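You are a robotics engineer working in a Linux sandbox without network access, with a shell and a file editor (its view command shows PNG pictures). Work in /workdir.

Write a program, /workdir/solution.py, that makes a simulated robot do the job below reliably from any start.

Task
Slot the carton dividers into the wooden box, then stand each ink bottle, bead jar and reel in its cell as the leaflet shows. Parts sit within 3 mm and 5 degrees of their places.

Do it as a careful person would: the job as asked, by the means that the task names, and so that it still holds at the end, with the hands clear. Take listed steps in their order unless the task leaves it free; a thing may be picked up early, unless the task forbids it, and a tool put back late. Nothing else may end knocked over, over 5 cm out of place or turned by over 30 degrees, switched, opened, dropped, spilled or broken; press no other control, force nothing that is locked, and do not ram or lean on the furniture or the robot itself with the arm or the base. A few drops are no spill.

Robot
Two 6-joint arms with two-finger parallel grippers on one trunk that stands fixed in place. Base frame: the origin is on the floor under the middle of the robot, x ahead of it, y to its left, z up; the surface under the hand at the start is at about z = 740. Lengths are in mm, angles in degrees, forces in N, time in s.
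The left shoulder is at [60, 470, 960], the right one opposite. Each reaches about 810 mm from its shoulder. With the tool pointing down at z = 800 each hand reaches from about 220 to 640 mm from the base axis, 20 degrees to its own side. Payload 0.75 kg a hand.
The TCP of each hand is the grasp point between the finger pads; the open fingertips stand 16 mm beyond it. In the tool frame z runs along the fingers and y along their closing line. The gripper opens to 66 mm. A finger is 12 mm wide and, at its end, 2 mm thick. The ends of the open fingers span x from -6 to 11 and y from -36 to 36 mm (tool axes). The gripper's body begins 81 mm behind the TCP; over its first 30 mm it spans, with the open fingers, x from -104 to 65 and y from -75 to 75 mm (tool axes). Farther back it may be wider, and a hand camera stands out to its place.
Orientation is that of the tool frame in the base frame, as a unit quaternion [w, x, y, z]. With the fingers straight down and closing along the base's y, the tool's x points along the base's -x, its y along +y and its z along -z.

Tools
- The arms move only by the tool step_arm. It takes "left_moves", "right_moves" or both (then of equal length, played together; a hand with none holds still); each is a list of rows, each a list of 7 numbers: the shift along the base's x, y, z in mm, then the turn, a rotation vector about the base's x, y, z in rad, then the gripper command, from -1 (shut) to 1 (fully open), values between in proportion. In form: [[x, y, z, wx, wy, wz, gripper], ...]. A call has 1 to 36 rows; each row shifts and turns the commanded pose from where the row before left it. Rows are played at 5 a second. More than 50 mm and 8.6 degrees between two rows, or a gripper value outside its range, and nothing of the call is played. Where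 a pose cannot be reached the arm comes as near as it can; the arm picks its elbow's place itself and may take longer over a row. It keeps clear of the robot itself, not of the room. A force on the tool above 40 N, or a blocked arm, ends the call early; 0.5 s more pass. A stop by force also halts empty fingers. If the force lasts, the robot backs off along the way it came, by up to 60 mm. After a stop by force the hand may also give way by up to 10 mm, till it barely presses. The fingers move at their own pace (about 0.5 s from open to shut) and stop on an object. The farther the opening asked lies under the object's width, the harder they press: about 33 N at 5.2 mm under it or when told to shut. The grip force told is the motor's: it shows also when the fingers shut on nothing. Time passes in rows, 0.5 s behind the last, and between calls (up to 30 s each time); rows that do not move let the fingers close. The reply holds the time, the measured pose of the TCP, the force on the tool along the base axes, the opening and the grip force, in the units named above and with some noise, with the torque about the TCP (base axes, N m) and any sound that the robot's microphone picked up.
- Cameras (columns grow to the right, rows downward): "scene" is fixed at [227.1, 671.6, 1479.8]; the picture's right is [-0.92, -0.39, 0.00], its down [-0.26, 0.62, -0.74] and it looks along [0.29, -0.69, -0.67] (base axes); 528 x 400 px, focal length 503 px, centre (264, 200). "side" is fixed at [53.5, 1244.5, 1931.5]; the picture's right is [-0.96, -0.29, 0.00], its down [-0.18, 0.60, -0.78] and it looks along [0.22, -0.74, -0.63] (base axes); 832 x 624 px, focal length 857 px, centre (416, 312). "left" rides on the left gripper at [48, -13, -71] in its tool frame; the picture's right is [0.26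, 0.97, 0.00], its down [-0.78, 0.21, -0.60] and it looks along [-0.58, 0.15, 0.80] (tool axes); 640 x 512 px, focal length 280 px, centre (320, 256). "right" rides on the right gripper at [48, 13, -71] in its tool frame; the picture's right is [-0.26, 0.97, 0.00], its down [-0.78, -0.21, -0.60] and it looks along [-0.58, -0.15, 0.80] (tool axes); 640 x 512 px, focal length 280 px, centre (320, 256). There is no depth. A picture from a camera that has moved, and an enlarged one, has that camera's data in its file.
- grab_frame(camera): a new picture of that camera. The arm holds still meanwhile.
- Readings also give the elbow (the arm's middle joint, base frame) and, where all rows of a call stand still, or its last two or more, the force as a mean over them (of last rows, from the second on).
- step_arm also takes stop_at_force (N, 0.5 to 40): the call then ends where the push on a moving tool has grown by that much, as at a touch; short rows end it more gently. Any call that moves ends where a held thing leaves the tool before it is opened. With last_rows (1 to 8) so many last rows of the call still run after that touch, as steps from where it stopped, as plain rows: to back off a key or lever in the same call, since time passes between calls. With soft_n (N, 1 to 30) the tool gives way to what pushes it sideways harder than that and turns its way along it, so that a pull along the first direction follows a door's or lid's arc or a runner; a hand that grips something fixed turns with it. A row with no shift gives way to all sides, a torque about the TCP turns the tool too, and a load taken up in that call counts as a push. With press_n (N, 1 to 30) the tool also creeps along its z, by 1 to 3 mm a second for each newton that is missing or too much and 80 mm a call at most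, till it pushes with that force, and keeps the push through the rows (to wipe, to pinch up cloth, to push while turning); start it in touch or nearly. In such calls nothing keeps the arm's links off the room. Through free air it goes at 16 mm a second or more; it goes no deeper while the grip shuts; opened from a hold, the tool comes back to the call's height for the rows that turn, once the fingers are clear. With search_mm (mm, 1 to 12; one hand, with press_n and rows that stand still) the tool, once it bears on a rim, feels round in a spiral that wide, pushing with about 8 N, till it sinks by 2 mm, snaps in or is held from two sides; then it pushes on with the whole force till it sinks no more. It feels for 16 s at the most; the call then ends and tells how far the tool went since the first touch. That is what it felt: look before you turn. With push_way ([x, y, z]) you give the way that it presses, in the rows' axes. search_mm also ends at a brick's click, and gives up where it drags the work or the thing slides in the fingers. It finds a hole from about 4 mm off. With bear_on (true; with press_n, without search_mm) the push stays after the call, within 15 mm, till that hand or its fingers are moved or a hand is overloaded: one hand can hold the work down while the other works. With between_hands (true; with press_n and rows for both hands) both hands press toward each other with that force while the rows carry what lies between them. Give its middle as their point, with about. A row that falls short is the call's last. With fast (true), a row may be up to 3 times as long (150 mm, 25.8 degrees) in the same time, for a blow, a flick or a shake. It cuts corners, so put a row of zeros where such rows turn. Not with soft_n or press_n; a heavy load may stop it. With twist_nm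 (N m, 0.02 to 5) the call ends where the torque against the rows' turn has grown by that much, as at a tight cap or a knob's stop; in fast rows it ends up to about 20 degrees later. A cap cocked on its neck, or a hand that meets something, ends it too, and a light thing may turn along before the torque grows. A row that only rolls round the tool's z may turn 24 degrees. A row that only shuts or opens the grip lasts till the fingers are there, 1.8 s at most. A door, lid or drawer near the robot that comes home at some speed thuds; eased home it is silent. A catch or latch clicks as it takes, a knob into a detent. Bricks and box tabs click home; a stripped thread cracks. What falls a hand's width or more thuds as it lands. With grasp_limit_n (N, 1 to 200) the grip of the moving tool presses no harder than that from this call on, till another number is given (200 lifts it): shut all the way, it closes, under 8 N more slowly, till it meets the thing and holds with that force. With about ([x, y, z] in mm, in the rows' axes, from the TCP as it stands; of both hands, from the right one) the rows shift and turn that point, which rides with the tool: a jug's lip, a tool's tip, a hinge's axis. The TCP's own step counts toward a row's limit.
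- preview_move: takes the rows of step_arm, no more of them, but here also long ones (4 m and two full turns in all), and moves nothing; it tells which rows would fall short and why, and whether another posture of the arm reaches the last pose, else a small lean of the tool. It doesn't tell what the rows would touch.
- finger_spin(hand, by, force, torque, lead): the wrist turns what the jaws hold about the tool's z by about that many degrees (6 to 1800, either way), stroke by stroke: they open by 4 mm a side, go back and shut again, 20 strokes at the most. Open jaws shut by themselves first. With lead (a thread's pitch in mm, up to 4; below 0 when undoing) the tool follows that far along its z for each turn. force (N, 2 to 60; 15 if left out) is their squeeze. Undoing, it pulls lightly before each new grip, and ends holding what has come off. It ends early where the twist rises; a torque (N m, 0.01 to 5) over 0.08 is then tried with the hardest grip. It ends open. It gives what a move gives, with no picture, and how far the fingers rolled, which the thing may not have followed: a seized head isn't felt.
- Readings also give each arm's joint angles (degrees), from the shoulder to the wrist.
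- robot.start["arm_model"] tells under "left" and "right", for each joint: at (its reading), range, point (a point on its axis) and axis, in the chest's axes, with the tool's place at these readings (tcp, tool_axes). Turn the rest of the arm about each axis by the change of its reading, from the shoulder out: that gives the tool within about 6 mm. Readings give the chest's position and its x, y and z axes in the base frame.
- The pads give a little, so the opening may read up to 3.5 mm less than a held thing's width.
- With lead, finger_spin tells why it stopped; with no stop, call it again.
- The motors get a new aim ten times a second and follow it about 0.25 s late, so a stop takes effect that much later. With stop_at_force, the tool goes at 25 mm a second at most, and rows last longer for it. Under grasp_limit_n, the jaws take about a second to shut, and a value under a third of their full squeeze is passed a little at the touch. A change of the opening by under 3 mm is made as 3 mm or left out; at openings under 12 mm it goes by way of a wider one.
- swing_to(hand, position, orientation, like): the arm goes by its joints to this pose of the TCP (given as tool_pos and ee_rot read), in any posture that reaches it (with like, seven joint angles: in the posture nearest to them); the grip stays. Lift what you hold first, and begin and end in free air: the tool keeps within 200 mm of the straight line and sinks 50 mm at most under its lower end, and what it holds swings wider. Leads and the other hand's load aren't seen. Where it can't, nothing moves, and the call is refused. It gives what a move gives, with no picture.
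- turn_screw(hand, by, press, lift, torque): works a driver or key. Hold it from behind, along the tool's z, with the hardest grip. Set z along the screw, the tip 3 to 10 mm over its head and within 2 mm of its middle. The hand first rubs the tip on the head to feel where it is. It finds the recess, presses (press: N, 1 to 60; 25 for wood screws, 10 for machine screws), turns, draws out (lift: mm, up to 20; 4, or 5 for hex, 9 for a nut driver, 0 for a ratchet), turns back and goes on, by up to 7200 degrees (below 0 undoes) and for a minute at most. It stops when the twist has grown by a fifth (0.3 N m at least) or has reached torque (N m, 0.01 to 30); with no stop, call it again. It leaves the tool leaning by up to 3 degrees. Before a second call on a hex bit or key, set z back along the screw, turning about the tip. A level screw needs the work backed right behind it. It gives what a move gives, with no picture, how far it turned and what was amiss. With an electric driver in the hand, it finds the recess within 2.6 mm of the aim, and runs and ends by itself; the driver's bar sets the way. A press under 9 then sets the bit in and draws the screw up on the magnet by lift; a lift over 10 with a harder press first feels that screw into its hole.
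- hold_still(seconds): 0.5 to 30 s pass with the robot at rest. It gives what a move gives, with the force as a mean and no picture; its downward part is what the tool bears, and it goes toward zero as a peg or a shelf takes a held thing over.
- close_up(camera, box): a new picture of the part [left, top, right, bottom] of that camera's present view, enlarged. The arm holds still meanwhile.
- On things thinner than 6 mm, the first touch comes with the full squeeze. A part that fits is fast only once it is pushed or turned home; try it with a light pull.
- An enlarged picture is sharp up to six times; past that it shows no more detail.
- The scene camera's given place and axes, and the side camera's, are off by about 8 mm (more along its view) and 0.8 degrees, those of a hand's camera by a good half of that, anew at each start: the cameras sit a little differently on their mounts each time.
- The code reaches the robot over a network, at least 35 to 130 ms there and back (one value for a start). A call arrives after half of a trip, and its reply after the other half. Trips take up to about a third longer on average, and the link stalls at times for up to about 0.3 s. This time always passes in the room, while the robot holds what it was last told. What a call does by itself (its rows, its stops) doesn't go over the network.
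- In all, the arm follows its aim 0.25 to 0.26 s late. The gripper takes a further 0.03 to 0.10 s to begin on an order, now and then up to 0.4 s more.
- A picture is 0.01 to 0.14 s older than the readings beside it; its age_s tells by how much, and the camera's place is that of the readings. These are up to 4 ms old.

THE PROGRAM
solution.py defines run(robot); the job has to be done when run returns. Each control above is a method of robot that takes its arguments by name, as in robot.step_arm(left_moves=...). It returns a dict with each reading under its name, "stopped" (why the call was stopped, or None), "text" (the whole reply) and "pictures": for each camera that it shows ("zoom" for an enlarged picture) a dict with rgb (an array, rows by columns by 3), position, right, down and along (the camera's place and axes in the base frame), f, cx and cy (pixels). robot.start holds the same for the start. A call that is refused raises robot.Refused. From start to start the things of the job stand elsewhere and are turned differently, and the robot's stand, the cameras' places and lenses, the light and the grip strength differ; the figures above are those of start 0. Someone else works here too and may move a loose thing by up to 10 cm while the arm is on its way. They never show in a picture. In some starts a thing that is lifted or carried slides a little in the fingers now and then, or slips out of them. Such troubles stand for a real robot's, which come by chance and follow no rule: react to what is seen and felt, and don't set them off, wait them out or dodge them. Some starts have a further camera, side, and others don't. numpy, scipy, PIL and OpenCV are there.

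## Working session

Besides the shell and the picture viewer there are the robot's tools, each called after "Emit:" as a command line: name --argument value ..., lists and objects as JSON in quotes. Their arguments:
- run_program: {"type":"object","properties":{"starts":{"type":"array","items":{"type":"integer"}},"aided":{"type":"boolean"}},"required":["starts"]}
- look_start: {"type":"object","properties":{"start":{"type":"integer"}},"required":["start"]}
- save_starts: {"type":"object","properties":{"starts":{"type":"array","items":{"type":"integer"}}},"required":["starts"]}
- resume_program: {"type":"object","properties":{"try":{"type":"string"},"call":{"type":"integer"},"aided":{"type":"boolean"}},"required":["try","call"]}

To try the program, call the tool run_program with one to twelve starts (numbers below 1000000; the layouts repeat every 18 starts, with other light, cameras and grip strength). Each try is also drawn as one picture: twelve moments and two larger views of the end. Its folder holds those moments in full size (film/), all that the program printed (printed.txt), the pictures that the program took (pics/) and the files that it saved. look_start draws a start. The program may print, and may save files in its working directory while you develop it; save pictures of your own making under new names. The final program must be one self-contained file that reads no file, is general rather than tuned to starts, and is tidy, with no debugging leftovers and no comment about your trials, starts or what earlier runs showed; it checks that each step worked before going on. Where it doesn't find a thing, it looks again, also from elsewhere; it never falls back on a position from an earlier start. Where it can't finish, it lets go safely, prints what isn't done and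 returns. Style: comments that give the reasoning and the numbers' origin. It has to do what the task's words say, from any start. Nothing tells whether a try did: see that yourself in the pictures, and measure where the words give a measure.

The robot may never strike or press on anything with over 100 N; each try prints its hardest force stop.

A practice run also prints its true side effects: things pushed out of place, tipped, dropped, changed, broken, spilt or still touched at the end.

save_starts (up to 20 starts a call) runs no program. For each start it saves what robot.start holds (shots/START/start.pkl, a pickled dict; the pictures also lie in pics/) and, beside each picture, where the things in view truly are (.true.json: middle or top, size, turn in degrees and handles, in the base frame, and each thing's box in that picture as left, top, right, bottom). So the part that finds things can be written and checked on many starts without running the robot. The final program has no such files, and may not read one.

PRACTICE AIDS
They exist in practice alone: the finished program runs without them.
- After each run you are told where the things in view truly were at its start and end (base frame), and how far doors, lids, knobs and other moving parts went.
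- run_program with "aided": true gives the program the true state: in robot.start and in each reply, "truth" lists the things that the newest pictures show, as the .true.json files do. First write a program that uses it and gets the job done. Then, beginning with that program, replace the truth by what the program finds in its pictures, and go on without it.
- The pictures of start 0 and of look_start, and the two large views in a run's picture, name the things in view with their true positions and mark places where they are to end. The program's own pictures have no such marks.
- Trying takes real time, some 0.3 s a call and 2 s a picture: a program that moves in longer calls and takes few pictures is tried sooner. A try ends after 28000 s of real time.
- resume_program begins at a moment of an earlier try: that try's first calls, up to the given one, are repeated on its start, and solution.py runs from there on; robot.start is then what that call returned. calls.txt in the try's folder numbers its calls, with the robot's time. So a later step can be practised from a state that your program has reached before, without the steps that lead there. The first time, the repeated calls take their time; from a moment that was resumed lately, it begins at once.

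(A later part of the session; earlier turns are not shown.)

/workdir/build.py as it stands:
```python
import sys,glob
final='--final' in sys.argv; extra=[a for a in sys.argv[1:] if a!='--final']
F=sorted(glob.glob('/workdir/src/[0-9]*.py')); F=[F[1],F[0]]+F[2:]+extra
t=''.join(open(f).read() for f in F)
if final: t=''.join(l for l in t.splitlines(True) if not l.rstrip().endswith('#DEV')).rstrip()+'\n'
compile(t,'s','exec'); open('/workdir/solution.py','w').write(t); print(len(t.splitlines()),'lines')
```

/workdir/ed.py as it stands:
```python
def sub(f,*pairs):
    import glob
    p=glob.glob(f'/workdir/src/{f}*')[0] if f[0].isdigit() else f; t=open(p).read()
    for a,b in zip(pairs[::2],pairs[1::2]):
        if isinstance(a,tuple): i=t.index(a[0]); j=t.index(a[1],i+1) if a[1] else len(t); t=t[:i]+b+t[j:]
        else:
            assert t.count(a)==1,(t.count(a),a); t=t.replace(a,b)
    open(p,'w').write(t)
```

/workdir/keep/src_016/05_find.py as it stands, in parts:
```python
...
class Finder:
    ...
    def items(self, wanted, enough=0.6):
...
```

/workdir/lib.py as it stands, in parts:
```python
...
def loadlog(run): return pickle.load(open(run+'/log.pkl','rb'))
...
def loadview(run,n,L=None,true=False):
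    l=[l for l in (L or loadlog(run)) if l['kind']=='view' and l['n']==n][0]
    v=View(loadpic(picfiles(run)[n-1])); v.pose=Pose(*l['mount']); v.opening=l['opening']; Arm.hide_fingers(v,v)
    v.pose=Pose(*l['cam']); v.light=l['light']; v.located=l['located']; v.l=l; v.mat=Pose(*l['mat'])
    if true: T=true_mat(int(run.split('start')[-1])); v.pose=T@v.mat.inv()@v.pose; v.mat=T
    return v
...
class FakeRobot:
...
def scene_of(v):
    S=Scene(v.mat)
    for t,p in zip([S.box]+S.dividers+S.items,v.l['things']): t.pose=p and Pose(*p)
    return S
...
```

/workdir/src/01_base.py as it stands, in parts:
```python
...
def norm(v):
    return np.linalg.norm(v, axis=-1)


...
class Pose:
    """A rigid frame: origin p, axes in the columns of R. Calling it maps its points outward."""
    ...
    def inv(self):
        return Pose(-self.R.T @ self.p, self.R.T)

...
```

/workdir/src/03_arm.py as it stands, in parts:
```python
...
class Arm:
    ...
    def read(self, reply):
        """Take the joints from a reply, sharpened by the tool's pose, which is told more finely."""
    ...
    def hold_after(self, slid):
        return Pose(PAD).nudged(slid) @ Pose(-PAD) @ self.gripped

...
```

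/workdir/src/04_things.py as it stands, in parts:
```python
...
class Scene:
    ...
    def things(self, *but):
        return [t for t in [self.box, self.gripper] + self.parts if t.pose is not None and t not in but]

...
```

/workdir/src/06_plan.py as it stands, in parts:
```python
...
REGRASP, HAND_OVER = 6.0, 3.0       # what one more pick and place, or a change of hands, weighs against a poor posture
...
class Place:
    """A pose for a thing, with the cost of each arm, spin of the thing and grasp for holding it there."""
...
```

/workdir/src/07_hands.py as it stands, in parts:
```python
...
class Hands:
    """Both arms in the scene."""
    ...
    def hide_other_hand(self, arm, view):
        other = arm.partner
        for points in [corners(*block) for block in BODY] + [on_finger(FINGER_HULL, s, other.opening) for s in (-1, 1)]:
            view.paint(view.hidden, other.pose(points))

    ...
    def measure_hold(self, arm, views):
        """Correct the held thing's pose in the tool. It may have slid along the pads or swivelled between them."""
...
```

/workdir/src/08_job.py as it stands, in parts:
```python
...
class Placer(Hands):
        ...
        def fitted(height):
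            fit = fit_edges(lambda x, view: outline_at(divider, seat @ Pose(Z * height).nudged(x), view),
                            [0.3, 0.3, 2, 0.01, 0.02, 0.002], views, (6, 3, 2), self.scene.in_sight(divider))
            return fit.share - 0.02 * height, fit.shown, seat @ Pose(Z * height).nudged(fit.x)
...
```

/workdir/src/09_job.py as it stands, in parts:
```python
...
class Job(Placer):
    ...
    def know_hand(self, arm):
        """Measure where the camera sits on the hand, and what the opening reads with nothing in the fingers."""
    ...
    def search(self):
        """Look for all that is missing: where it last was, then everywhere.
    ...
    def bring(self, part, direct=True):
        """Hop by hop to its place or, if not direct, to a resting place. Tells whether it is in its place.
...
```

View /workdir/pics/m.png

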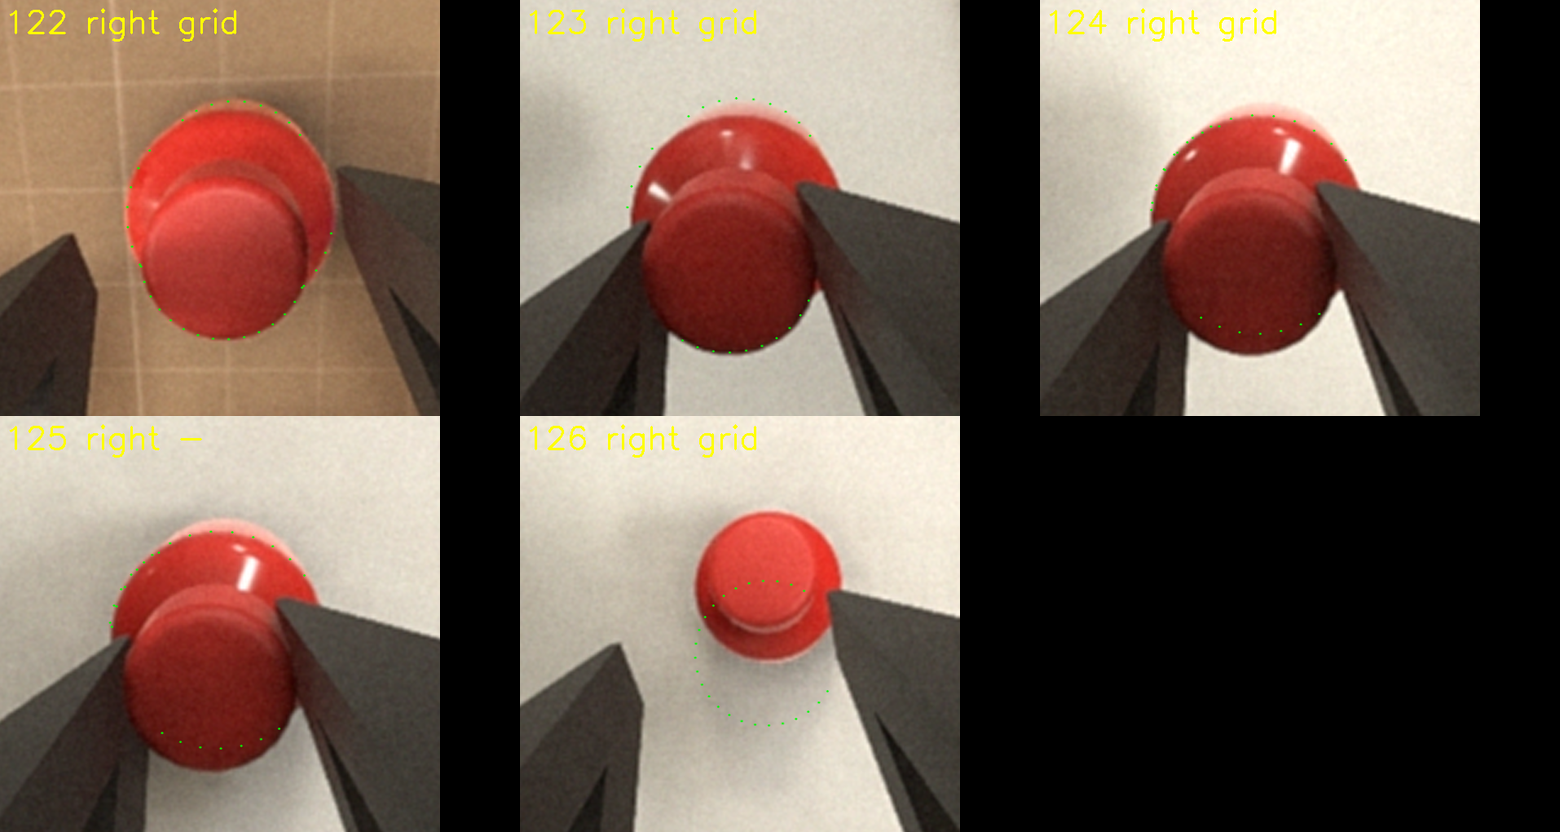

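```bash
cd /workdir && cat > exp/t42.py <<'E'
from lib import *
import re
for f in sorted(glob.glob('runs/02[1-9]*/printed.txt')+glob.glob('runs/019*/printed.txt')):
    T=open(f).read().split('\n'); prev=np.zeros(6)
    for i,l in enumerate(T):
        if ' shut ' in l: prev=np.zeros(6)
        m=re.search(r'p(\d+)   hold (\w+ \w+) (\S+) (\S+) (\S+) \[(.*?)\] \[(.*?)\]',l)
        if m:
            x=np.array((m.group(6)+' '+m.group(7)).split(),float); d=x-prev
            if float(m.group(4))>.55: prev=x
            if (abs(d[4])>6 or norm(d[:3])>4) and 'refit box' not in T[i-1]:
                nxt=[t for t in T[i+1:i+14] if 'refit '+m.group(2) in t or 'While' in t or 'shut' in t][:1]
                print(f.split('/')[1],m.group(1),m.group(2),m.group(3),m.group(4),m.group(5),d.round(1)[[0,2,4]],'|',nxt and nxt[0][:95])
E
./py exp/t42.py; grep -n -A32 'def rim_score' src/05_find.py
```

```text
022_start161 24 long divider 0.77 1.06 0.9 [4.5 1.  0. ] | 113/68 p24   shut 2.0 1.1 27.8
022_start163 120 brown reel 0.79 1.07 0.82 [ 2.9 -4.3  1.1] | 358/279 p121   refit brown reel True [0.06 -0.26 -0.13] 0.9800000190734863 40 0.93 0.93
022_start164 112 brown reel 0.73 0.99 0.61 [ 5.8  2.7 -1.2] | 356/252 p113   refit brown reel True [-0.82 0.3 -0.24] 0.9599999785423279 37 0.9 0.9
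022_start164 212 pink jar 0.62 0.88 0.62 [ 1.6 13.2 -8.7] | While bringing the pink jar: the pink jar slipped out of the right hand.
023_start174 24 long divider 0.64 0.81 0.35 [12.2 -9.1  3.4] | 105/62 p24   shut 2.0 0.0 25.6
023_start182 219 pink jar 0.53 0.95 0.7 [-0.2  7.8 -2. ] | 862/567 p222   refit pink jar True [0.69 0.64 0.02] 0.9700000286102295 60 0.96 0.96
024_start194 95 teal jar 0.63 1.07 0.85 [ 6.4  0.7 -1.8] | 332/230 p98   refit teal jar True [-0.17 -0.89 -0.07] 1.0 37 1.0 1.0
024_start194 123 red bottle 0.76 0.9 0.62 [  4.2   1.2 -15.8] | 448/313 p126   refit red bottle True [-0.45 7.78 -0.0] 0.25999999046325684 26 0.15 0.15
024_start197 24 long divider 0.88 0.88 0.65 [-4.5  1.  -1.6] | 115/67 p24   shut 2.0 1.2 33.0
80:def rim_score(item, pose, views, mm, shifts=np.zeros((1, 3)), in_sight=None):
81-    """For the pose under each shift: the share of its outline with its colour inside and another outside."""
82-    total, shown, centre = np.zeros(len(shifts)), 5.0, pose(item.middle)
83-    for view in views:
84-        weight = np.clip(2 - norm(centre - view.pose.p) / 320, 0, 1)
85-        if weight > 0 and view.inside(view.px(centre), -60):
86-            points, ways, facing = outline_at(item, pose, view, False)
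87-            points, out = points[facing], unit(np.cross(ways, view.pose.p - points))[facing]
88-            weight = weight * in_sight(view, points) if in_sight else weight
89-            out *= mm * np.sign(dot(points - centre, out))[:, None]
90-            within, outside = view.px(np.stack([points - out, points + out])[:, None] + shifts[:, None])
91-            use, colour = view.shows(within) * view.shows(outside) * weight, sample(view.smooth, within)
92-            step = np.clip((norm(colour - sample(view.smooth, outside)) - 0.05) / 0.25, 0, 1)
93-            total, shown = total + dot(use * step, colour_match(colour, item.colour, view.light)), shown + use.sum(1)
94-    return total / shown
95-
96-
97-class Finder:
98-    """Searches located pictures. Colours, laid on a chart of the table, tell where; outlines decide."""
99-
100-    CELL = 2.5
101-
102-    def __init__(self, scene, views):
103-        self.scene, self.views, self.layers, self.near_edges = scene, views, {}, {}
104-        self.steps = {view: blur(norm(view.smooth - blur(view.smooth, 2.5)), 9) for view in views}
105-        x, y = np.meshgrid(np.arange(-330, 270, self.CELL), np.arange(-540, 540, self.CELL), indexing="ij")
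106-        self.places = scene.mat(np.stack([x, y, 0 * x], -1))
107-        self.places[..., 2] = scene.ground(self.places)
108-
109-    def layer(self, height):
110-        """For each picture: where the chart's places at that height are in it, and how much it counts there."""
111-        if height not in self.layers:
112-            points = self.places + Z * height
```

```bash
cd /workdir && cat > exp/t43.py <<'E'
from lib import *
cases=[('022_start161',24),('022_start163',120),('022_start164',112),('022_start164',212),('023_start174',24),('023_start182',219),('024_start194',95),('024_start194',123),('024_start197',24)]
for r,n in cases:
    run='runs/'+r; L=loadlog(run); v=loadview(run,n,L); S=scene_of(v); J=Job(FakeRobot(int(r.split('start')[1])),S)
    vs=[l for l in L if l['kind']=='view' and l['n']<=n]
    h=[l for l in vs if l['held']][-1]; arm=J.arms[h['hand']=='right']
    tool=Pose(h['p'],h['R']); arm.true_pose=lambda q,tool=tool:tool; arm.opening=h['opening']
    t=min([t for t in S.things() if t.name==h['held']],key=lambda t:norm(t.centre-tool.p))
    arm.held=t; arm.gripped=tool.inv()@t.pose
    if h['n']!=n: J.hide_other_hand(arm.partner,v)
    print(r,n,end=' '); J.measure_hold(arm,[v])
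E
./py exp/t43.py
python3 - <<'E'
from ed import sub
sub('07','''            # Seen edge on, many poses look alike: the farther one is from the last, the better it has to fit.
            stayed = arm.hold_after(best[1])(thing.hull)
            best = max([best] + others, key=lambda found: found[0] + min(found[2], 0.6) / 3 - np.interp(
                norm(arm.hold_after(found[1])(thing.hull) - stayed).max(), [0, 1, 14], [0, 0.06, 0.25]))
''','''            # Many poses look alike, most of all in a single picture: the farther one is from the last, the better it has to fit.
            stayed, doubt = arm.hold_after(best[1])(thing.hull), 0.15 + 0.2 / len(views)
            best = max([best] + others, key=lambda found: found[0] + min(found[2], 0.6) / 3 - np.interp(
                norm(arm.hold_after(found[1])(thing.hull) - stayed).max(), [0, 1, 14], [0, 0.06, doubt]))
''')
E
echo; ./py exp/t43.py
```

```text
022_start161 24 0/0 p0   hold long divider 1.06 1.06 0.92 [0.08 0.06 -0.16] [0.06 0.11 0.02] opening 0.8
022_start163 120 0/0 p0   hold brown reel 0.82 0.82 0.57 [-0.16 -0.08 0.33] [-0.01 0.03 0.03] opening 30.5
022_start164 112 0/0 p0   hold brown reel 0.72 0.93 0.47 [4.6 -0.11 3.32] [-0.11 1.9 0.16] opening 30.6
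022_start164 212 0/0 p0   hold pink jar 0.62 0.88 0.62 [1.58 -0.52 13.19] [1.84 -8.66 0.14] opening 31.7
023_start174 24 0/0 p0   hold long divider 1.03 1.03 0.79 [0.14 0.08 -0.44] [0.22 1.12 0.3] opening 1.2
023_start182 219 0/0 p0   hold pink jar 0.53 0.95 0.7 [-0.21 -0.01 7.81] [-2.77 -2.01 -0.06] opening 31.8
024_start194 95 0/0 p0   hold teal jar 0.63 1.07 0.85 [6.4 -0.02 0.67] [-0.5 -1.85 0.62] opening 31.5
024_start194 123 0/0 p0   hold red bottle 0.76 0.9 0.62 [4.2 0.7 1.22] [1.1 -15.83 0.5] opening 19.4
024_start197 24 0/0 p0   hold long divider 1.09 1.09 0.95 [0.22 0.05 -0.55] [0.14 0.11 0.04] opening 1.2

022_start161 24 0/0 p0   hold long divider 1.06 1.06 0.92 [0.08 0.06 -0.16] [0.06 0.11 0.02] opening 0.8
022_start163 120 0/0 p0   hold brown reel 0.82 0.82 0.57 [-0.16 -0.08 0.33] [-0.01 0.03 0.03] opening 30.5
022_start164 112 0/0 p0   hold brown reel 0.72 0.93 0.47 [4.6 -0.11 3.32] [-0.11 1.9 0.16] opening 30.6
022_start164 212 0/0 p0   hold pink jar 0.62 0.62 0.38 [-0.22 -0.43 -0.49] [0.61 0.01 0.0] opening 31.7
023_start174 24 0/0 p0   hold long divider 1.03 1.03 0.79 [0.14 0.08 -0.44] [0.22 1.12 0.3] opening 1.2
023_start182 219 0/0 p0   hold pink jar 0.53 0.95 0.7 [-0.21 -0.01 7.81] [-2.77 -2.01 -0.06] opening 31.8
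024_start194 95 0/0 p0   hold teal jar 0.63 1.07 0.85 [6.4 -0.02 0.67] [-0.5 -1.85 0.62] opening 31.5
024_start194 123 0/0 p0   hold red bottle 0.76 0.76 0.34 [-0.72 0.11 0.25] [0.16 -1.3 0.04] opening 19.4
024_start197 24 0/0 p0   hold long divider 1.09 1.09 0.95 [0.22 0.05 -0.55] [0.14 0.11 0.04] opening 1.2
```

```bash
cd /workdir && python3 - <<'E'
from ed import sub
sub('07','0.15 + 0.2 / len(views)','0.2 + 0.1 / len(views)',
'''            others = [fitted(guess, 2 * thing.PLAY) for _, guess in sorted(guesses, key=lambda g: -g[0])[:4]]
''','''            others = [fitted(guess, 2 * thing.PLAY) for _, guess in sorted(guesses, key=lambda g: -g[0])[:4]]
            others.append(fitted(arm.slid, thing.PLAY))
''')
E
./py exp/t43.py
cat > exp/short.py <<'E'


_took = set()
def _shallow(g, thing):
    return g.cost > 2 * REGRASP + 2 or (abs(g.tool.R[2, 1]) > .9 and g.cost > REGRASP + 8)
_tab = Place.tabulate
def tabulate(self, scene, arms, thing, grasps):
    _tab(self, scene, arms, thing, grasps)
    if isinstance(thing, Item) and not thing.stands and thing.name not in _took and self.pose is thing.pose and not any(a.held for a in arms):
        kind = (scene.items.index(thing) + MODE[0]) % 3
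        def which(g):
            if not _shallow(g, thing): return -1
            return 2 if abs(g.tool.R[2, 1]) > .9 else int(g.cost > 2 * REGRASP + 6.5)
        self.table += [0 if which(g) == kind else 25 if which(g) >= 0 else 60 for g in grasps]
Place.tabulate = tabulate
MODE = [0]
_grip = Hands.grip
def grip(self, arm, thing, grasp):
    _grip(self, arm, thing, grasp); _took.add(thing.name)
Hands.grip = grip
def work(self):
    MODE[0] = int(abs(self.robot.start["left_tool_pos"][0]) * 10) % 3
    for arm in self.arms: self.know_hand(arm)
    self.search()
    for it in self.order:
        if it.pose and not it.stands: self.bring(it)
Job.work = work
plan_making_room = lambda *a: None
E
python3 build.py exp/short.py
```

```text
022_start161 24 0/0 p0   hold long divider 1.06 1.06 0.92 [0.08 0.06 -0.16] [0.06 0.11 0.02] opening 0.8
022_start163 120 0/0 p0   hold brown reel 0.82 0.82 0.57 [-0.16 -0.08 0.33] [-0.01 0.03 0.03] opening 30.5
022_start164 112 0/0 p0   hold brown reel 0.72 0.93 0.47 [4.6 -0.11 3.32] [-0.11 1.9 0.16] opening 30.6
022_start164 212 0/0 p0   hold pink jar 0.62 0.88 0.62 [1.58 -0.52 13.19] [1.84 -8.66 0.14] opening 31.7
023_start174 24 0/0 p0   hold long divider 1.03 1.03 0.79 [0.14 0.08 -0.44] [0.22 1.12 0.3] opening 1.2
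023_start182 219 0/0 p0   hold pink jar 0.53 0.95 0.7 [-0.21 -0.01 7.81] [-2.77 -2.01 -0.06] opening 31.8
024_start194 95 0/0 p0   hold teal jar 0.63 1.07 0.85 [6.4 -0.02 0.67] [-0.5 -1.85 0.62] opening 31.5
024_start194 123 0/0 p0   hold red bottle 0.76 0.9 0.62 [4.2 0.7 1.22] [1.1 -15.83 0.5] opening 19.4
024_start197 24 0/0 p0   hold long divider 1.09 1.09 0.95 [0.22 0.05 -0.55] [0.14 0.11 0.04] opening 1.2
2341 lines
```

Emit:
run_program --starts '[1,2,3,22,24,29,13,32,17]'

```text
start 1: the program ran to its end; ended at 192 s after 106 calls; force stops 0; side effects: none; picture: runs/025_start1/film.png
truly, at the start (base frame, mm): long divider middle [565.0, 295.0, 760.0], turned -90.0 degrees; long divider middle [605.0, 295.0, 760.0], turned -90.0 degrees; short divider middle [445.0, 295.0, 760.0], turned -90.0 degrees; short divider middle [485.0, 295.0, 760.0], turned -90.0 degrees; short divider middle [525.0, 295.0, 760.0], turned -90.0 degrees; red ink bottle middle [650.0, -119.0, 778.0], turned -6.0 degrees; yellow ink bottle middle [317.0, 88.0, 769.0], turned 128.0 degrees; green ink bottle middle [684.0, -220.0, 778.0], turned 99.0 degrees; blue ink bottle middle [747.0, -275.0, 756.0], turned 89.0 degrees; pink bead jar middle [428.0, -206.0, 772.0], turned 17.0 degrees; teal bead jar middle [636.0, 75.0, 772.0], turned 101.0 degrees; purple bead jar middle [524.0, -183.0, 772.0], turned 24.0 degrees; orange bead jar middle [580.0, -125.0, 772.0], turned -90.0 degrees; white thread reel middle [637.0, -33.0, 775.0], turned -70.0 degrees; brown thread reel middle [656.0, 25.0, 775.0], turned -101.0 degrees; grey thread reel middle [522.0, -281.0, 775.0], turned 74.0 degrees
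truly, at the end (base frame, mm): long divider middle [565.0, 295.0, 760.0], turned -90.0 degrees; long divider middle [605.0, 295.0, 760.0], turned -90.0 degrees; short divider middle [445.0, 295.0, 760.0], turned -90.0 degrees; short divider middle [485.0, 295.0, 760.0], turned -90.0 degrees; short divider middle [525.0, 295.0, 760.0], turned -90.0 degrees; red ink bottle middle [650.0, -119.0, 778.0], turned -6.0 degrees; yellow ink bottle middle [317.0, 88.0, 769.0], turned 128.0 degrees; green ink bottle middle [684.0, -220.0, 778.0], turned 99.0 degrees; blue ink bottle middle [570.0, -33.0, 783.0], turned 154.0 degrees; pink bead jar middle [428.0, -206.0, 772.0], turned 17.0 degrees; teal bead jar middle [636.0, 75.0, 772.0], turned 101.0 degrees; purple bead jar middle [524.0, -183.0, 772.0], turned 24.0 degrees; orange bead jar middle [580.0, -125.0, 772.0], turned -90.0 degrees; white thread reel middle [637.0, -33.0, 775.0], turned -70.0 degrees; brown thread reel middle [656.0, 25.0, 775.0], turned -101.0 degrees; grey thread reel middle [522.0, -281.0, 775.0], turned 74.0 degrees
                                                                                                                                                                                                                                                                                                                                                                                                                                                                                                                                                                                                                                                                                                                                                                                                                                                                                                                                                                                                                                                                                                                                                                                                                                                                                                                                       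                                                                                                                                                                                                                                                                                                                                                                                                                                                                                                                                                                                                                                                                                                                                                                                                                                                                                                                                                                                                                                 
Not in place: long divider, long divider, short divider, short divider, short divider, yellow bottle, green bottle, red bottle, teal jar, purple jar, pink jar, orange jar, brown reel, grey reel, white reel, black reel.

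start 2: the program ran to its end; ended at 311 s after 205 calls; force stops 0; side effects: none; picture: runs/025_start2/film.png
truly, at the start (base frame, mm): long divider middle [565.0, 345.0, 760.0], turned -90.0 degrees; long divider middle [605.0, 345.0, 760.0], turned -90.0 degrees; short divider middle [445.0, 345.0, 760.0], turned -90.0 degrees; short divider middle [485.0, 345.0, 760.0], turned -90.0 degrees; short divider middle [525.0, 345.0, 760.0], turned -90.0 degrees; red ink bottle middle [669.0, -140.0, 778.0], turned -46.0 degrees; yellow ink bottle middle [340.0, -92.0, 756.0], turned 87.0 degrees; green ink bottle middle [625.0, -333.0, 756.0], turned -180.0 degrees; blue ink bottle middle [610.0, -225.0, 778.0], turned -92.0 degrees; pink bead jar middle [466.0, -279.0, 772.0], turned 48.0 degrees; teal bead jar middle [500.0, -118.0, 772.0], turned -18.0 degrees; purple bead jar middle [631.0, 108.0, 772.0], turned 16.0 degrees; orange bead jar middle [631.0, 216.0, 772.0], turned -155.0 degrees; white thread reel middle [556.0, -61.0, 775.0], turned 87.0 degrees; brown thread reel middle [670.0, 34.0, 775.0], turned 131.0 degrees; grey thread reel middle [539.0, -262.0, 775.0], turned 33.0 degrees
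truly, at the end (base frame, mm): long divider middle [565.0, 345.0, 760.0], turned -90.0 degrees; long divider middle [605.0, 345.0, 760.0], turned -90.0 degrees; short divider middle [445.0, 345.0, 760.0], turned -90.0 degrees; short divider middle [485.0, 345.0, 760.0], turned -90.0 degrees; short divider middle [525.0, 345.0, 760.0], turned -90.0 degrees; red ink bottle middle [669.0, -140.0, 778.0], turned -46.0 degrees; yellow ink bottle middle [570.0, 108.0, 783.0], turned 151.0 degrees; green ink bottle middle [570.0, 62.0, 783.0], turned -123.0 degrees; blue ink bottle middle [610.0, -225.0, 778.0], turned -92.0 degrees; pink bead jar middle [466.0, -279.0, 772.0], turned 48.0 degrees; teal bead jar middle [500.0, -118.0, 772.0], turned -18.0 degrees; purple bead jar middle [631.0, 108.0, 772.0], turned 16.0 degrees; orange bead jar middle [631.0, 216.0, 772.0], turned -156.0 degrees; white thread reel middle [556.0, -61.0, 775.0], turned 87.0 degrees; brown thread reel middle [670.0, 34.0, 775.0], turned 130.0 degrees; grey thread reel middle [539.0, -262.0, 775.0], turned 33.0 degrees
                                                                                                                                                                                                                                                                                                                                                                                                                                                                                                                                                                                                                                                                                                                                                                                                                                                                                                                                                                                                                                                                                                                                                                                                                                                                                                                                     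                                                                                                                                                                                                                                                                                                                                                                                                                                                                                                                                                                                                                                                                                                                                                                                                                                                                                                                                                                                                                                                   
Not in place: long divider, long divider, short divider, short divider, short divider, red bottle, blue bottle, teal jar, purple jar, pink jar, orange jar, brown reel, grey reel, white reel, black reel.

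start 3: the program ran to its end; ended at 370 s after 214 calls; force stops 0; side effects: none; picture: runs/025_start3/film.png
truly, at the start (base frame, mm): long divider middle [565.0, 245.0, 760.0], turned -90.0 degrees; long divider middle [605.0, 245.0, 760.0], turned -90.0 degrees; short divider middle [445.0, 245.0, 760.0], turned -90.0 degrees; short divider middle [485.0, 245.0, 760.0], turned -90.0 degrees; short divider middle [525.0, 245.0, 760.0], turned -90.0 degrees; red ink bottle middle [634.0, -244.0, 778.0], turned -15.0 degrees; yellow ink bottle middle [351.0, -138.0, 756.0], turned 87.0 degrees; green ink bottle middle [569.0, -440.0, 756.0], turned -180.0 degrees; blue ink bottle middle [509.0, -365.0, 778.0], turned -109.0 degrees; pink bead jar middle [343.0, -285.0, 757.0], turned 92.0 degrees; teal bead jar middle [672.0, -145.0, 772.0], turned 135.0 degrees; purple bead jar middle [510.0, -237.0, 772.0], turned -90.0 degrees; orange bead jar middle [658.0, 116.0, 772.0], turned 60.0 degrees; white thread reel middle [659.0, -78.0, 775.0], turned 58.0 degrees; brown thread reel middle [510.0, -175.0, 775.0], turned -90.0 degrees; grey thread reel middle [654.0, -366.0, 775.0], turned 155.0 degrees
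truly, at the end (base frame, mm): long divider middle [565.0, 245.0, 760.0], turned -90.0 degrees; long divider middle [605.0, 245.0, 760.0], turned -90.0 degrees; short divider middle [445.0, 245.0, 760.0], turned -90.0 degrees; short divider middle [485.0, 245.0, 760.0], turned -90.0 degrees; short divider middle [525.0, 245.0, 760.0], turned -90.0 degrees; red ink bottle middle [634.0, -244.0, 778.0], turned -16.0 degrees; yellow ink bottle middle [569.0, 7.0, 783.0], turned -18.0 degrees; green ink bottle middle [570.0, -38.0, 783.0], turned 16.0 degrees; blue ink bottle middle [509.0, -365.0, 778.0], turned -109.0 degrees; pink bead jar middle [524.0, 52.0, 777.0], turned 159.0 degrees; teal bead jar middle [672.0, -145.0, 772.0], turned 135.0 degrees; purple bead jar middle [510.0, -237.0, 772.0], turned -90.0 degrees; orange bead jar middle [658.0, 116.0, 772.0], turned 60.0 degrees; white thread reel middle [659.0, -78.0, 775.0], turned 58.0 degrees; brown thread reel middle [510.0, -175.0, 775.0], turned -90.0 degrees; grey thread reel middle [654.0, -366.0, 775.0], turned 155.0 degrees
                                                                                                                                                                                                                                                                                                                                                                                                                                                                                                                                                                                                                                                                                                                                                                                                                                                                                                                                                                                                                                                                                                                                                                                                                                                                                                                                     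                                                                                                                                                                                                                                                                                                                                                                                                                                                                                                                                                                                                                                                                                                                                                                                                                                                                                                                                                                                                                                                             
Not in place: long divider, long divider, short divider, short divider, short divider, red bottle, blue bottle, teal jar, purple jar, orange jar, brown reel, grey reel, white reel, black reel.

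start 22: the program ran to its end; ended at 151 s after 87 calls; force stops 0; side effects: none; picture: runs/025_start22/film.png
truly, at the start (base frame, mm): long divider middle [565.0, 245.0, 760.0], turned -90.0 degrees; long divider middle [605.0, 245.0, 760.0], turned -90.0 degrees; short divider middle [445.0, 245.0, 760.0], turned -90.0 degrees; short divider middle [485.0, 245.0, 760.0], turned -90.0 degrees; short divider middle [525.0, 245.0, 760.0], turned -90.0 degrees; red ink bottle middle [633.0, -76.0, 778.0], turned 160.0 degrees; yellow ink bottle middle [292.0, -79.0, 769.0], turned -37.0 degrees; green ink bottle middle [739.0, -353.0, 756.0], turned -89.0 degrees; blue ink bottle middle [604.0, -272.0, 778.0], turned -48.0 degrees; pink bead jar middle [480.0, -291.0, 772.0], turned 178.0 degrees; teal bead jar middle [647.0, 46.0, 772.0], turned 143.0 degrees; purple bead jar middle [510.0, -237.0, 772.0], turned -90.0 degrees; orange bead jar middle [673.0, -176.0, 772.0], turned -121.0 degrees; white thread reel middle [662.0, -242.0, 775.0], turned -122.0 degrees; brown thread reel middle [546.0, -183.0, 775.0], turned 91.0 degrees; grey thread reel middle [530.0, -360.0, 775.0], turned -162.0 degrees
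truly, at the end (base frame, mm): long divider middle [565.0, 245.0, 760.0], turned -90.0 degrees; long divider middle [605.0, 245.0, 760.0], turned -90.0 degrees; short divider middle [445.0, 245.0, 760.0], turned -90.0 degrees; short divider middle [485.0, 245.0, 760.0], turned -90.0 degrees; short divider middle [525.0, 245.0, 760.0], turned -90.0 degrees; red ink bottle middle [652.0, -139.0, 778.0], turned 163.0 degrees; yellow ink bottle middle [292.0, -79.0, 769.0], turned -37.0 degrees; green ink bottle middle [569.0, -37.0, 783.0], turned -148.0 degrees; blue ink bottle middle [604.0, -272.0, 778.0], turned -48.0 degrees; pink bead jar middle [480.0, -291.0, 772.0], turned 178.0 degrees; teal bead jar middle [647.0, 46.0, 772.0], turned 143.0 degrees; purple bead jar middle [510.0, -237.0, 772.0], turned -90.0 degrees; orange bead jar middle [673.0, -176.0, 772.0], turned -121.0 degrees; white thread reel middle [662.0, -242.0, 775.0], turned -122.0 degrees; brown thread reel middle [546.0, -183.0, 775.0], turned 91.0 degrees; grey thread reel middle [530.0, -360.0, 775.0], turned -162.0 degrees
                                                                                                                                                                                                                                                                                                                                                                                                                                                                                                                                                                                                                                                                                                                                                                                                                                                                                                                                                                                                                                                                                                                                                                                                                                                                                                                            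                                                                                                                                                                                                                                                                                                                                                                                                                                                                                                                                                                                                                                                                                                                                                                                                                                                                                                                                                                                                                                             
Not in place: long divider, long divider, short divider, short divider, short divider, yellow bottle, red bottle, blue bottle, teal jar, purple jar, pink jar, orange jar, brown reel, grey reel, white reel, black reel.

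start 24: the program ran to its end; ended at 167 s after 95 calls; force stops 0; side effects: none; picture: runs/025_start24/film.png
truly, at the start (base frame, mm): long divider middle [565.0, 245.0, 760.0], turned -90.0 degrees; long divider middle [605.0, 245.0, 760.0], turned -90.0 degrees; short divider middle [445.0, 245.0, 760.0], turned -90.0 degrees; short divider middle [485.0, 245.0, 760.0], turned -90.0 degrees; short divider middle [525.0, 245.0, 760.0], turned -90.0 degrees; red ink bottle middle [650.0, -60.0, 778.0], turned 122.0 degrees; yellow ink bottle middle [335.0, -29.0, 769.0], turned 140.0 degrees; green ink bottle middle [748.0, -308.0, 756.0], turned -88.0 degrees; blue ink bottle middle [599.0, -261.0, 778.0], turned 74.0 degrees; pink bead jar middle [377.0, -255.0, 763.0], turned -98.0 degrees; teal bead jar middle [637.0, -143.0, 772.0], turned 43.0 degrees; purple bead jar middle [510.0, -237.0, 772.0], turned -90.0 degrees; orange bead jar middle [580.0, -175.0, 772.0], turned -90.0 degrees; white thread reel middle [650.0, -237.0, 775.0], turned -90.0 degrees; brown thread reel middle [664.0, 20.0, 775.0], turned 148.0 degrees; grey thread reel middle [676.0, -377.0, 775.0], turned 178.0 degrees
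truly, at the end (base frame, mm): long divider middle [565.0, 245.0, 760.0], turned -90.0 degrees; long divider middle [605.0, 245.0, 760.0], turned -90.0 degrees; short divider middle [445.0, 245.0, 760.0], turned -90.0 degrees; short divider middle [485.0, 245.0, 760.0], turned -90.0 degrees; short divider middle [525.0, 245.0, 760.0], turned -90.0 degrees; red ink bottle middle [650.0, -60.0, 778.0], turned 122.0 degrees; yellow ink bottle middle [335.0, -29.0, 769.0], turned 140.0 degrees; green ink bottle middle [569.0, -38.0, 783.0], turned -27.0 degrees; blue ink bottle middle [599.0, -261.0, 778.0], turned 74.0 degrees; pink bead jar middle [377.0, -255.0, 763.0], turned -98.0 degrees; teal bead jar middle [637.0, -143.0, 772.0], turned 43.0 degrees; purple bead jar middle [510.0, -237.0, 772.0], turned -90.0 degrees; orange bead jar middle [580.0, -175.0, 772.0], turned -90.0 degrees; white thread reel middle [650.0, -237.0, 775.0], turned -90.0 degrees; brown thread reel middle [664.0, 20.0, 775.0], turned 148.0 degrees; grey thread reel middle [676.0, -377.0, 775.0], turned 178.0 degrees
                                                                                                                                                                                                                                                                                                                                                                                                                                                                                                                                                                                                                                                                                                                                                                                                                                                                                                                                                                                                                                                                                                                                                                                                                                                                                                                                  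                                                                                                                                                                                                                                                                                                                                                                                                                                                                                                                                                                                                                                                                                                                                                                                                                                                                                                                                                                                                                                       
Not in place: long divider, long divider, short divider, short divider, short divider, yellow bottle, red bottle, blue bottle, teal jar, purple jar, pink jar, orange jar, brown reel, grey reel, white reel, black reel.

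start 29: the program ran to its end; ended at 159 s after 92 calls; force stops 0; side effects: none; picture: runs/025_start29/film.png
truly, at the start (base frame, mm): long divider middle [565.0, 195.0, 760.0], turned -90.0 degrees; long divider middle [605.0, 195.0, 760.0], turned -90.0 degrees; short divider middle [445.0, 195.0, 760.0], turned -90.0 degrees; short divider middle [485.0, 195.0, 760.0], turned -90.0 degrees; short divider middle [525.0, 195.0, 760.0], turned -90.0 degrees; red ink bottle middle [630.0, -79.0, 778.0], turned 9.0 degrees; yellow ink bottle middle [400.0, -194.0, 778.0], turned -80.0 degrees; green ink bottle middle [740.0, -415.0, 756.0], turned -84.0 degrees; blue ink bottle middle [536.0, -395.0, 778.0], turned -26.0 degrees; pink bead jar middle [473.0, -334.0, 772.0], turned 106.0 degrees; teal bead jar middle [635.0, -235.0, 772.0], turned 167.0 degrees; purple bead jar middle [660.0, -157.0, 772.0], turned 139.0 degrees; orange bead jar middle [580.0, -225.0, 772.0], turned -90.0 degrees; white thread reel middle [650.0, -287.0, 775.0], turned -90.0 degrees; brown thread reel middle [510.0, -225.0, 775.0], turned -90.0 degrees; grey thread reel middle [640.0, -420.0, 775.0], turned -28.0 degrees
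truly, at the end (base frame, mm): long divider middle [565.0, 195.0, 760.0], turned -90.0 degrees; long divider middle [605.0, 195.0, 760.0], turned -90.0 degrees; short divider middle [445.0, 195.0, 760.0], turned -90.0 degrees; short divider middle [485.0, 195.0, 760.0], turned -90.0 degrees; short divider middle [525.0, 195.0, 760.0], turned -90.0 degrees; red ink bottle middle [630.0, -79.0, 778.0], turned 9.0 degrees; yellow ink bottle middle [400.0, -194.0, 778.0], turned -80.0 degrees; green ink bottle middle [570.0, -88.0, 783.0], turned -171.0 degrees; blue ink bottle middle [536.0, -395.0, 778.0], turned -26.0 degrees; pink bead jar middle [473.0, -334.0, 772.0], turned 106.0 degrees; teal bead jar middle [635.0, -235.0, 772.0], turned 167.0 degrees; purple bead jar middle [660.0, -157.0, 772.0], turned 139.0 degrees; orange bead jar middle [580.0, -225.0, 772.0], turned -90.0 degrees; white thread reel middle [650.0, -287.0, 775.0], turned -90.0 degrees; brown thread reel middle [510.0, -225.0, 775.0], turned -90.0 degrees; grey thread reel middle [640.0, -420.0, 775.0], turned -28.0 degrees
                                                                                                                                                                                                                                                                                                                                                                                                                                                                                                                                                                                                                                                                                                                                                                                                                                                                                                                                                                                                                                                                                                                                                                                                                                                                                                                              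                                                                                                                                                                                                                                                                                                                                                                                                                                                                                                                                                                                                                                                                                                                                                                                                                                                                                                                                                                                                                                           
Not in place: long divider, long divider, short divider, short divider, short divider, yellow bottle, red bottle, blue bottle, teal jar, purple jar, pink jar, orange jar, brown reel, grey reel, white reel, black reel.

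start 13: the program ran to its end; ended at 345 s after 194 calls; force stops 0; side effects: none; picture: runs/025_start13/film.png
truly, at the start (base frame, mm): long divider middle [565.0, 345.0, 760.0], turned -90.0 degrees; long divider middle [605.0, 345.0, 760.0], turned -90.0 degrees; short divider middle [445.0, 345.0, 760.0], turned -90.0 degrees; short divider middle [485.0, 345.0, 760.0], turned -90.0 degrees; short divider middle [525.0, 345.0, 760.0], turned -90.0 degrees; red ink bottle middle [653.0, 55.0, 778.0], turned -155.0 degrees; yellow ink bottle middle [282.0, 55.0, 769.0], turned -106.0 degrees; green ink bottle middle [634.0, -239.0, 778.0], turned -106.0 degrees; blue ink bottle middle [560.0, -152.0, 778.0], turned -165.0 degrees; pink bead jar middle [351.0, -282.0, 757.0], turned -90.0 degrees; teal bead jar middle [665.0, -38.0, 772.0], turned -40.0 degrees; purple bead jar middle [510.0, -137.0, 772.0], turned -90.0 degrees; orange bead jar middle [673.0, 200.0, 772.0], turned -32.0 degrees; white thread reel middle [650.0, -137.0, 775.0], turned -90.0 degrees; brown thread reel middle [510.0, -75.0, 775.0], turned -90.0 degrees; grey thread reel middle [593.0, -334.0, 756.0], turned -180.0 degrees
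truly, at the end (base frame, mm): long divider middle [565.0, 345.0, 760.0], turned -90.0 degrees; long divider middle [605.0, 345.0, 760.0], turned -90.0 degrees; short divider middle [445.0, 345.0, 760.0], turned -90.0 degrees; short divider middle [485.0, 345.0, 760.0], turned -90.0 degrees; short divider middle [525.0, 345.0, 760.0], turned -90.0 degrees; red ink bottle middle [653.0, 55.0, 778.0], turned -155.0 degrees; yellow ink bottle middle [282.0, 55.0, 769.0], turned -106.0 degrees; green ink bottle middle [634.0, -239.0, 778.0], turned -106.0 degrees; blue ink bottle middle [560.0, -152.0, 778.0], turned -165.0 degrees; pink bead jar middle [525.0, 152.0, 777.0], turned -3.0 degrees; teal bead jar middle [665.0, -38.0, 772.0], turned -40.0 degrees; purple bead jar middle [510.0, -137.0, 772.0], turned -90.0 degrees; orange bead jar middle [673.0, 200.0, 772.0], turned -32.0 degrees; white thread reel middle [650.0, -137.0, 775.0], turned -90.0 degrees; brown thread reel middle [510.0, -75.0, 775.0], turned -90.0 degrees; grey thread reel middle [480.0, 63.0, 780.0], turned -89.0 degrees
                                                                                                                                                                                                                                                                                                                                                                                                                                                                                                                                                                                                                                                                                                                                                                                                                                                                                                                                                                                                                                                                                                                                                                                                                                                                                                                                  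                                                                                                                                                                                                                                                                                                                                                                                                                                                                                                                                                                                                                                                                                                                                                                                                                                                                                                                                                                                                                                                          
Not in place: long divider, long divider, short divider, short divider, short divider, yellow bottle, green bottle, red bottle, blue bottle, teal jar, purple jar, orange jar, brown reel, white reel.

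start 32: the program ran to its end; ended at 284 s after 155 calls; force stops 0; side effects: none; picture: runs/025_start32/film.png
truly, at the start (base frame, mm): long divider middle [565.0, 295.0, 760.0], turned -90.0 degrees; long divider middle [605.0, 295.0, 760.0], turned -90.0 degrees; short divider middle [445.0, 295.0, 760.0], turned -90.0 degrees; short divider middle [485.0, 295.0, 760.0], turned -90.0 degrees; short divider middle [525.0, 295.0, 760.0], turned -90.0 degrees; red ink bottle middle [605.0, -187.0, 778.0], turned -99.0 degrees; yellow ink bottle middle [376.0, -67.0, 769.0], turned -166.0 degrees; green ink bottle middle [527.0, -297.0, 778.0], turned 99.0 degrees; blue ink bottle middle [588.0, -271.0, 778.0], turned -158.0 degrees; pink bead jar middle [409.0, -156.0, 772.0], turned -90.0 degrees; teal bead jar middle [669.0, 30.0, 772.0], turned -124.0 degrees; purple bead jar middle [510.0, -187.0, 772.0], turned -90.0 degrees; orange bead jar middle [644.0, 91.0, 772.0], turned -112.0 degrees; white thread reel middle [566.0, -97.0, 775.0], turned 48.0 degrees; brown thread reel middle [639.0, -87.0, 775.0], turned 165.0 degrees; grey thread reel middle [734.0, -308.0, 756.0], turned 90.0 degrees
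truly, at the end (base frame, mm): long divider middle [565.0, 295.0, 760.0], turned -90.0 degrees; long divider middle [605.0, 295.0, 760.0], turned -90.0 degrees; short divider middle [445.0, 295.0, 760.0], turned -90.0 degrees; short divider middle [485.0, 295.0, 760.0], turned -90.0 degrees; short divider middle [525.0, 295.0, 760.0], turned -90.0 degrees; red ink bottle middle [605.0, -187.0, 778.0], turned -99.0 degrees; yellow ink bottle middle [376.0, -67.0, 769.0], turned -166.0 degrees; green ink bottle middle [527.0, -297.0, 778.0], turned 99.0 degrees; blue ink bottle middle [588.0, -271.0, 778.0], turned -158.0 degrees; pink bead jar middle [409.0, -156.0, 772.0], turned -90.0 degrees; teal bead jar middle [669.0, 30.0, 772.0], turned -124.0 degrees; purple bead jar middle [510.0, -187.0, 772.0], turned -90.0 degrees; orange bead jar middle [644.0, 91.0, 772.0], turned -112.0 degrees; white thread reel middle [566.0, -97.0, 775.0], turned 48.0 degrees; brown thread reel middle [639.0, -87.0, 775.0], turned 165.0 degrees; grey thread reel middle [481.0, 12.0, 780.0], turned 171.0 degrees
                                                                                                                                                                                                                                                                                                                                                                                                                                                                                                                                                                                                                                                                                                                                                                                                                                                                                                                                                                                                                                                                                                                                                                                                                                                                                                                                  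                                                                                                                                                                                                                                                                                                                                                                                                                                                                                                                                                                                                                                                                                                                                                                                                                                                                                                                                                                                                                                                
Not in place: long divider, long divider, short divider, short divider, short divider, yellow bottle, green bottle, red bottle, blue bottle, teal jar, purple jar, pink jar, orange jar, brown reel, white reel.

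start 17: the program ran to its end; ended at 225 s after 119 calls; force stops 0; side effects: none; picture: runs/025_start17/film.png
truly, at the start (base frame, mm): long divider middle [565.0, 245.0, 760.0], turned -90.0 degrees; long divider middle [605.0, 245.0, 760.0], turned -90.0 degrees; short divider middle [445.0, 245.0, 760.0], turned -90.0 degrees; short divider middle [485.0, 245.0, 760.0], turned -90.0 degrees; short divider middle [525.0, 245.0, 760.0], turned -90.0 degrees; red ink bottle middle [682.0, -151.0, 778.0], turned -147.0 degrees; yellow ink bottle middle [305.0, -112.0, 769.0], turned -47.0 degrees; green ink bottle middle [632.0, -331.0, 778.0], turned 107.0 degrees; blue ink bottle middle [528.0, -329.0, 778.0], turned -54.0 degrees; pink bead jar middle [315.0, -307.0, 763.0], turned 0.0 degrees; teal bead jar middle [666.0, -60.0, 772.0], turned 39.0 degrees; purple bead jar middle [510.0, -237.0, 772.0], turned -90.0 degrees; orange bead jar middle [614.0, -157.0, 772.0], turned 144.0 degrees; white thread reel middle [650.0, -237.0, 775.0], turned -90.0 degrees; brown thread reel middle [510.0, -175.0, 775.0], turned -90.0 degrees; grey thread reel middle [734.0, -359.0, 756.0], turned -91.0 degrees
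truly, at the end (base frame, mm): long divider middle [565.0, 245.0, 760.0], turned -90.0 degrees; long divider middle [605.0, 245.0, 760.0], turned -90.0 degrees; short divider middle [445.0, 245.0, 760.0], turned -90.0 degrees; short divider middle [485.0, 245.0, 760.0], turned -90.0 degrees; short divider middle [525.0, 245.0, 760.0], turned -90.0 degrees; red ink bottle middle [682.0, -151.0, 778.0], turned -147.0 degrees; yellow ink bottle middle [305.0, -112.0, 769.0], turned -47.0 degrees; green ink bottle middle [632.0, -331.0, 778.0], turned 107.0 degrees; blue ink bottle middle [528.0, -329.0, 778.0], turned -54.0 degrees; pink bead jar middle [315.0, -307.0, 763.0], turned 0.0 degrees; teal bead jar middle [666.0, -60.0, 772.0], turned 39.0 degrees; purple bead jar middle [510.0, -237.0, 772.0], turned -90.0 degrees; orange bead jar middle [614.0, -157.0, 772.0], turned 144.0 degrees; white thread reel middle [650.0, -237.0, 775.0], turned -90.0 degrees; brown thread reel middle [510.0, -175.0, 775.0], turned -90.0 degrees; grey thread reel middle [479.0, -37.0, 780.0], turned -81.0 degrees
                                                                                                                                                                                                                                                                                                                                                                                                                                                                                                                                                                                                                                                                                                                                                                                                                                                                                                                                                                                                                                                                                                                                                                                                                                                                                                                               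                                                                                                                                                                                                                                                                                                                                                                                                                                                                                                                                                                                                                                                                                                                                                                                                                                                                                                                                                                                                                                       
Not in place: long divider, long divider, short divider, short divider, short divider, yellow bottle, green bottle, red bottle, blue bottle, teal jar, purple jar, pink jar, orange jar, brown reel, white reel, black reel.
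```

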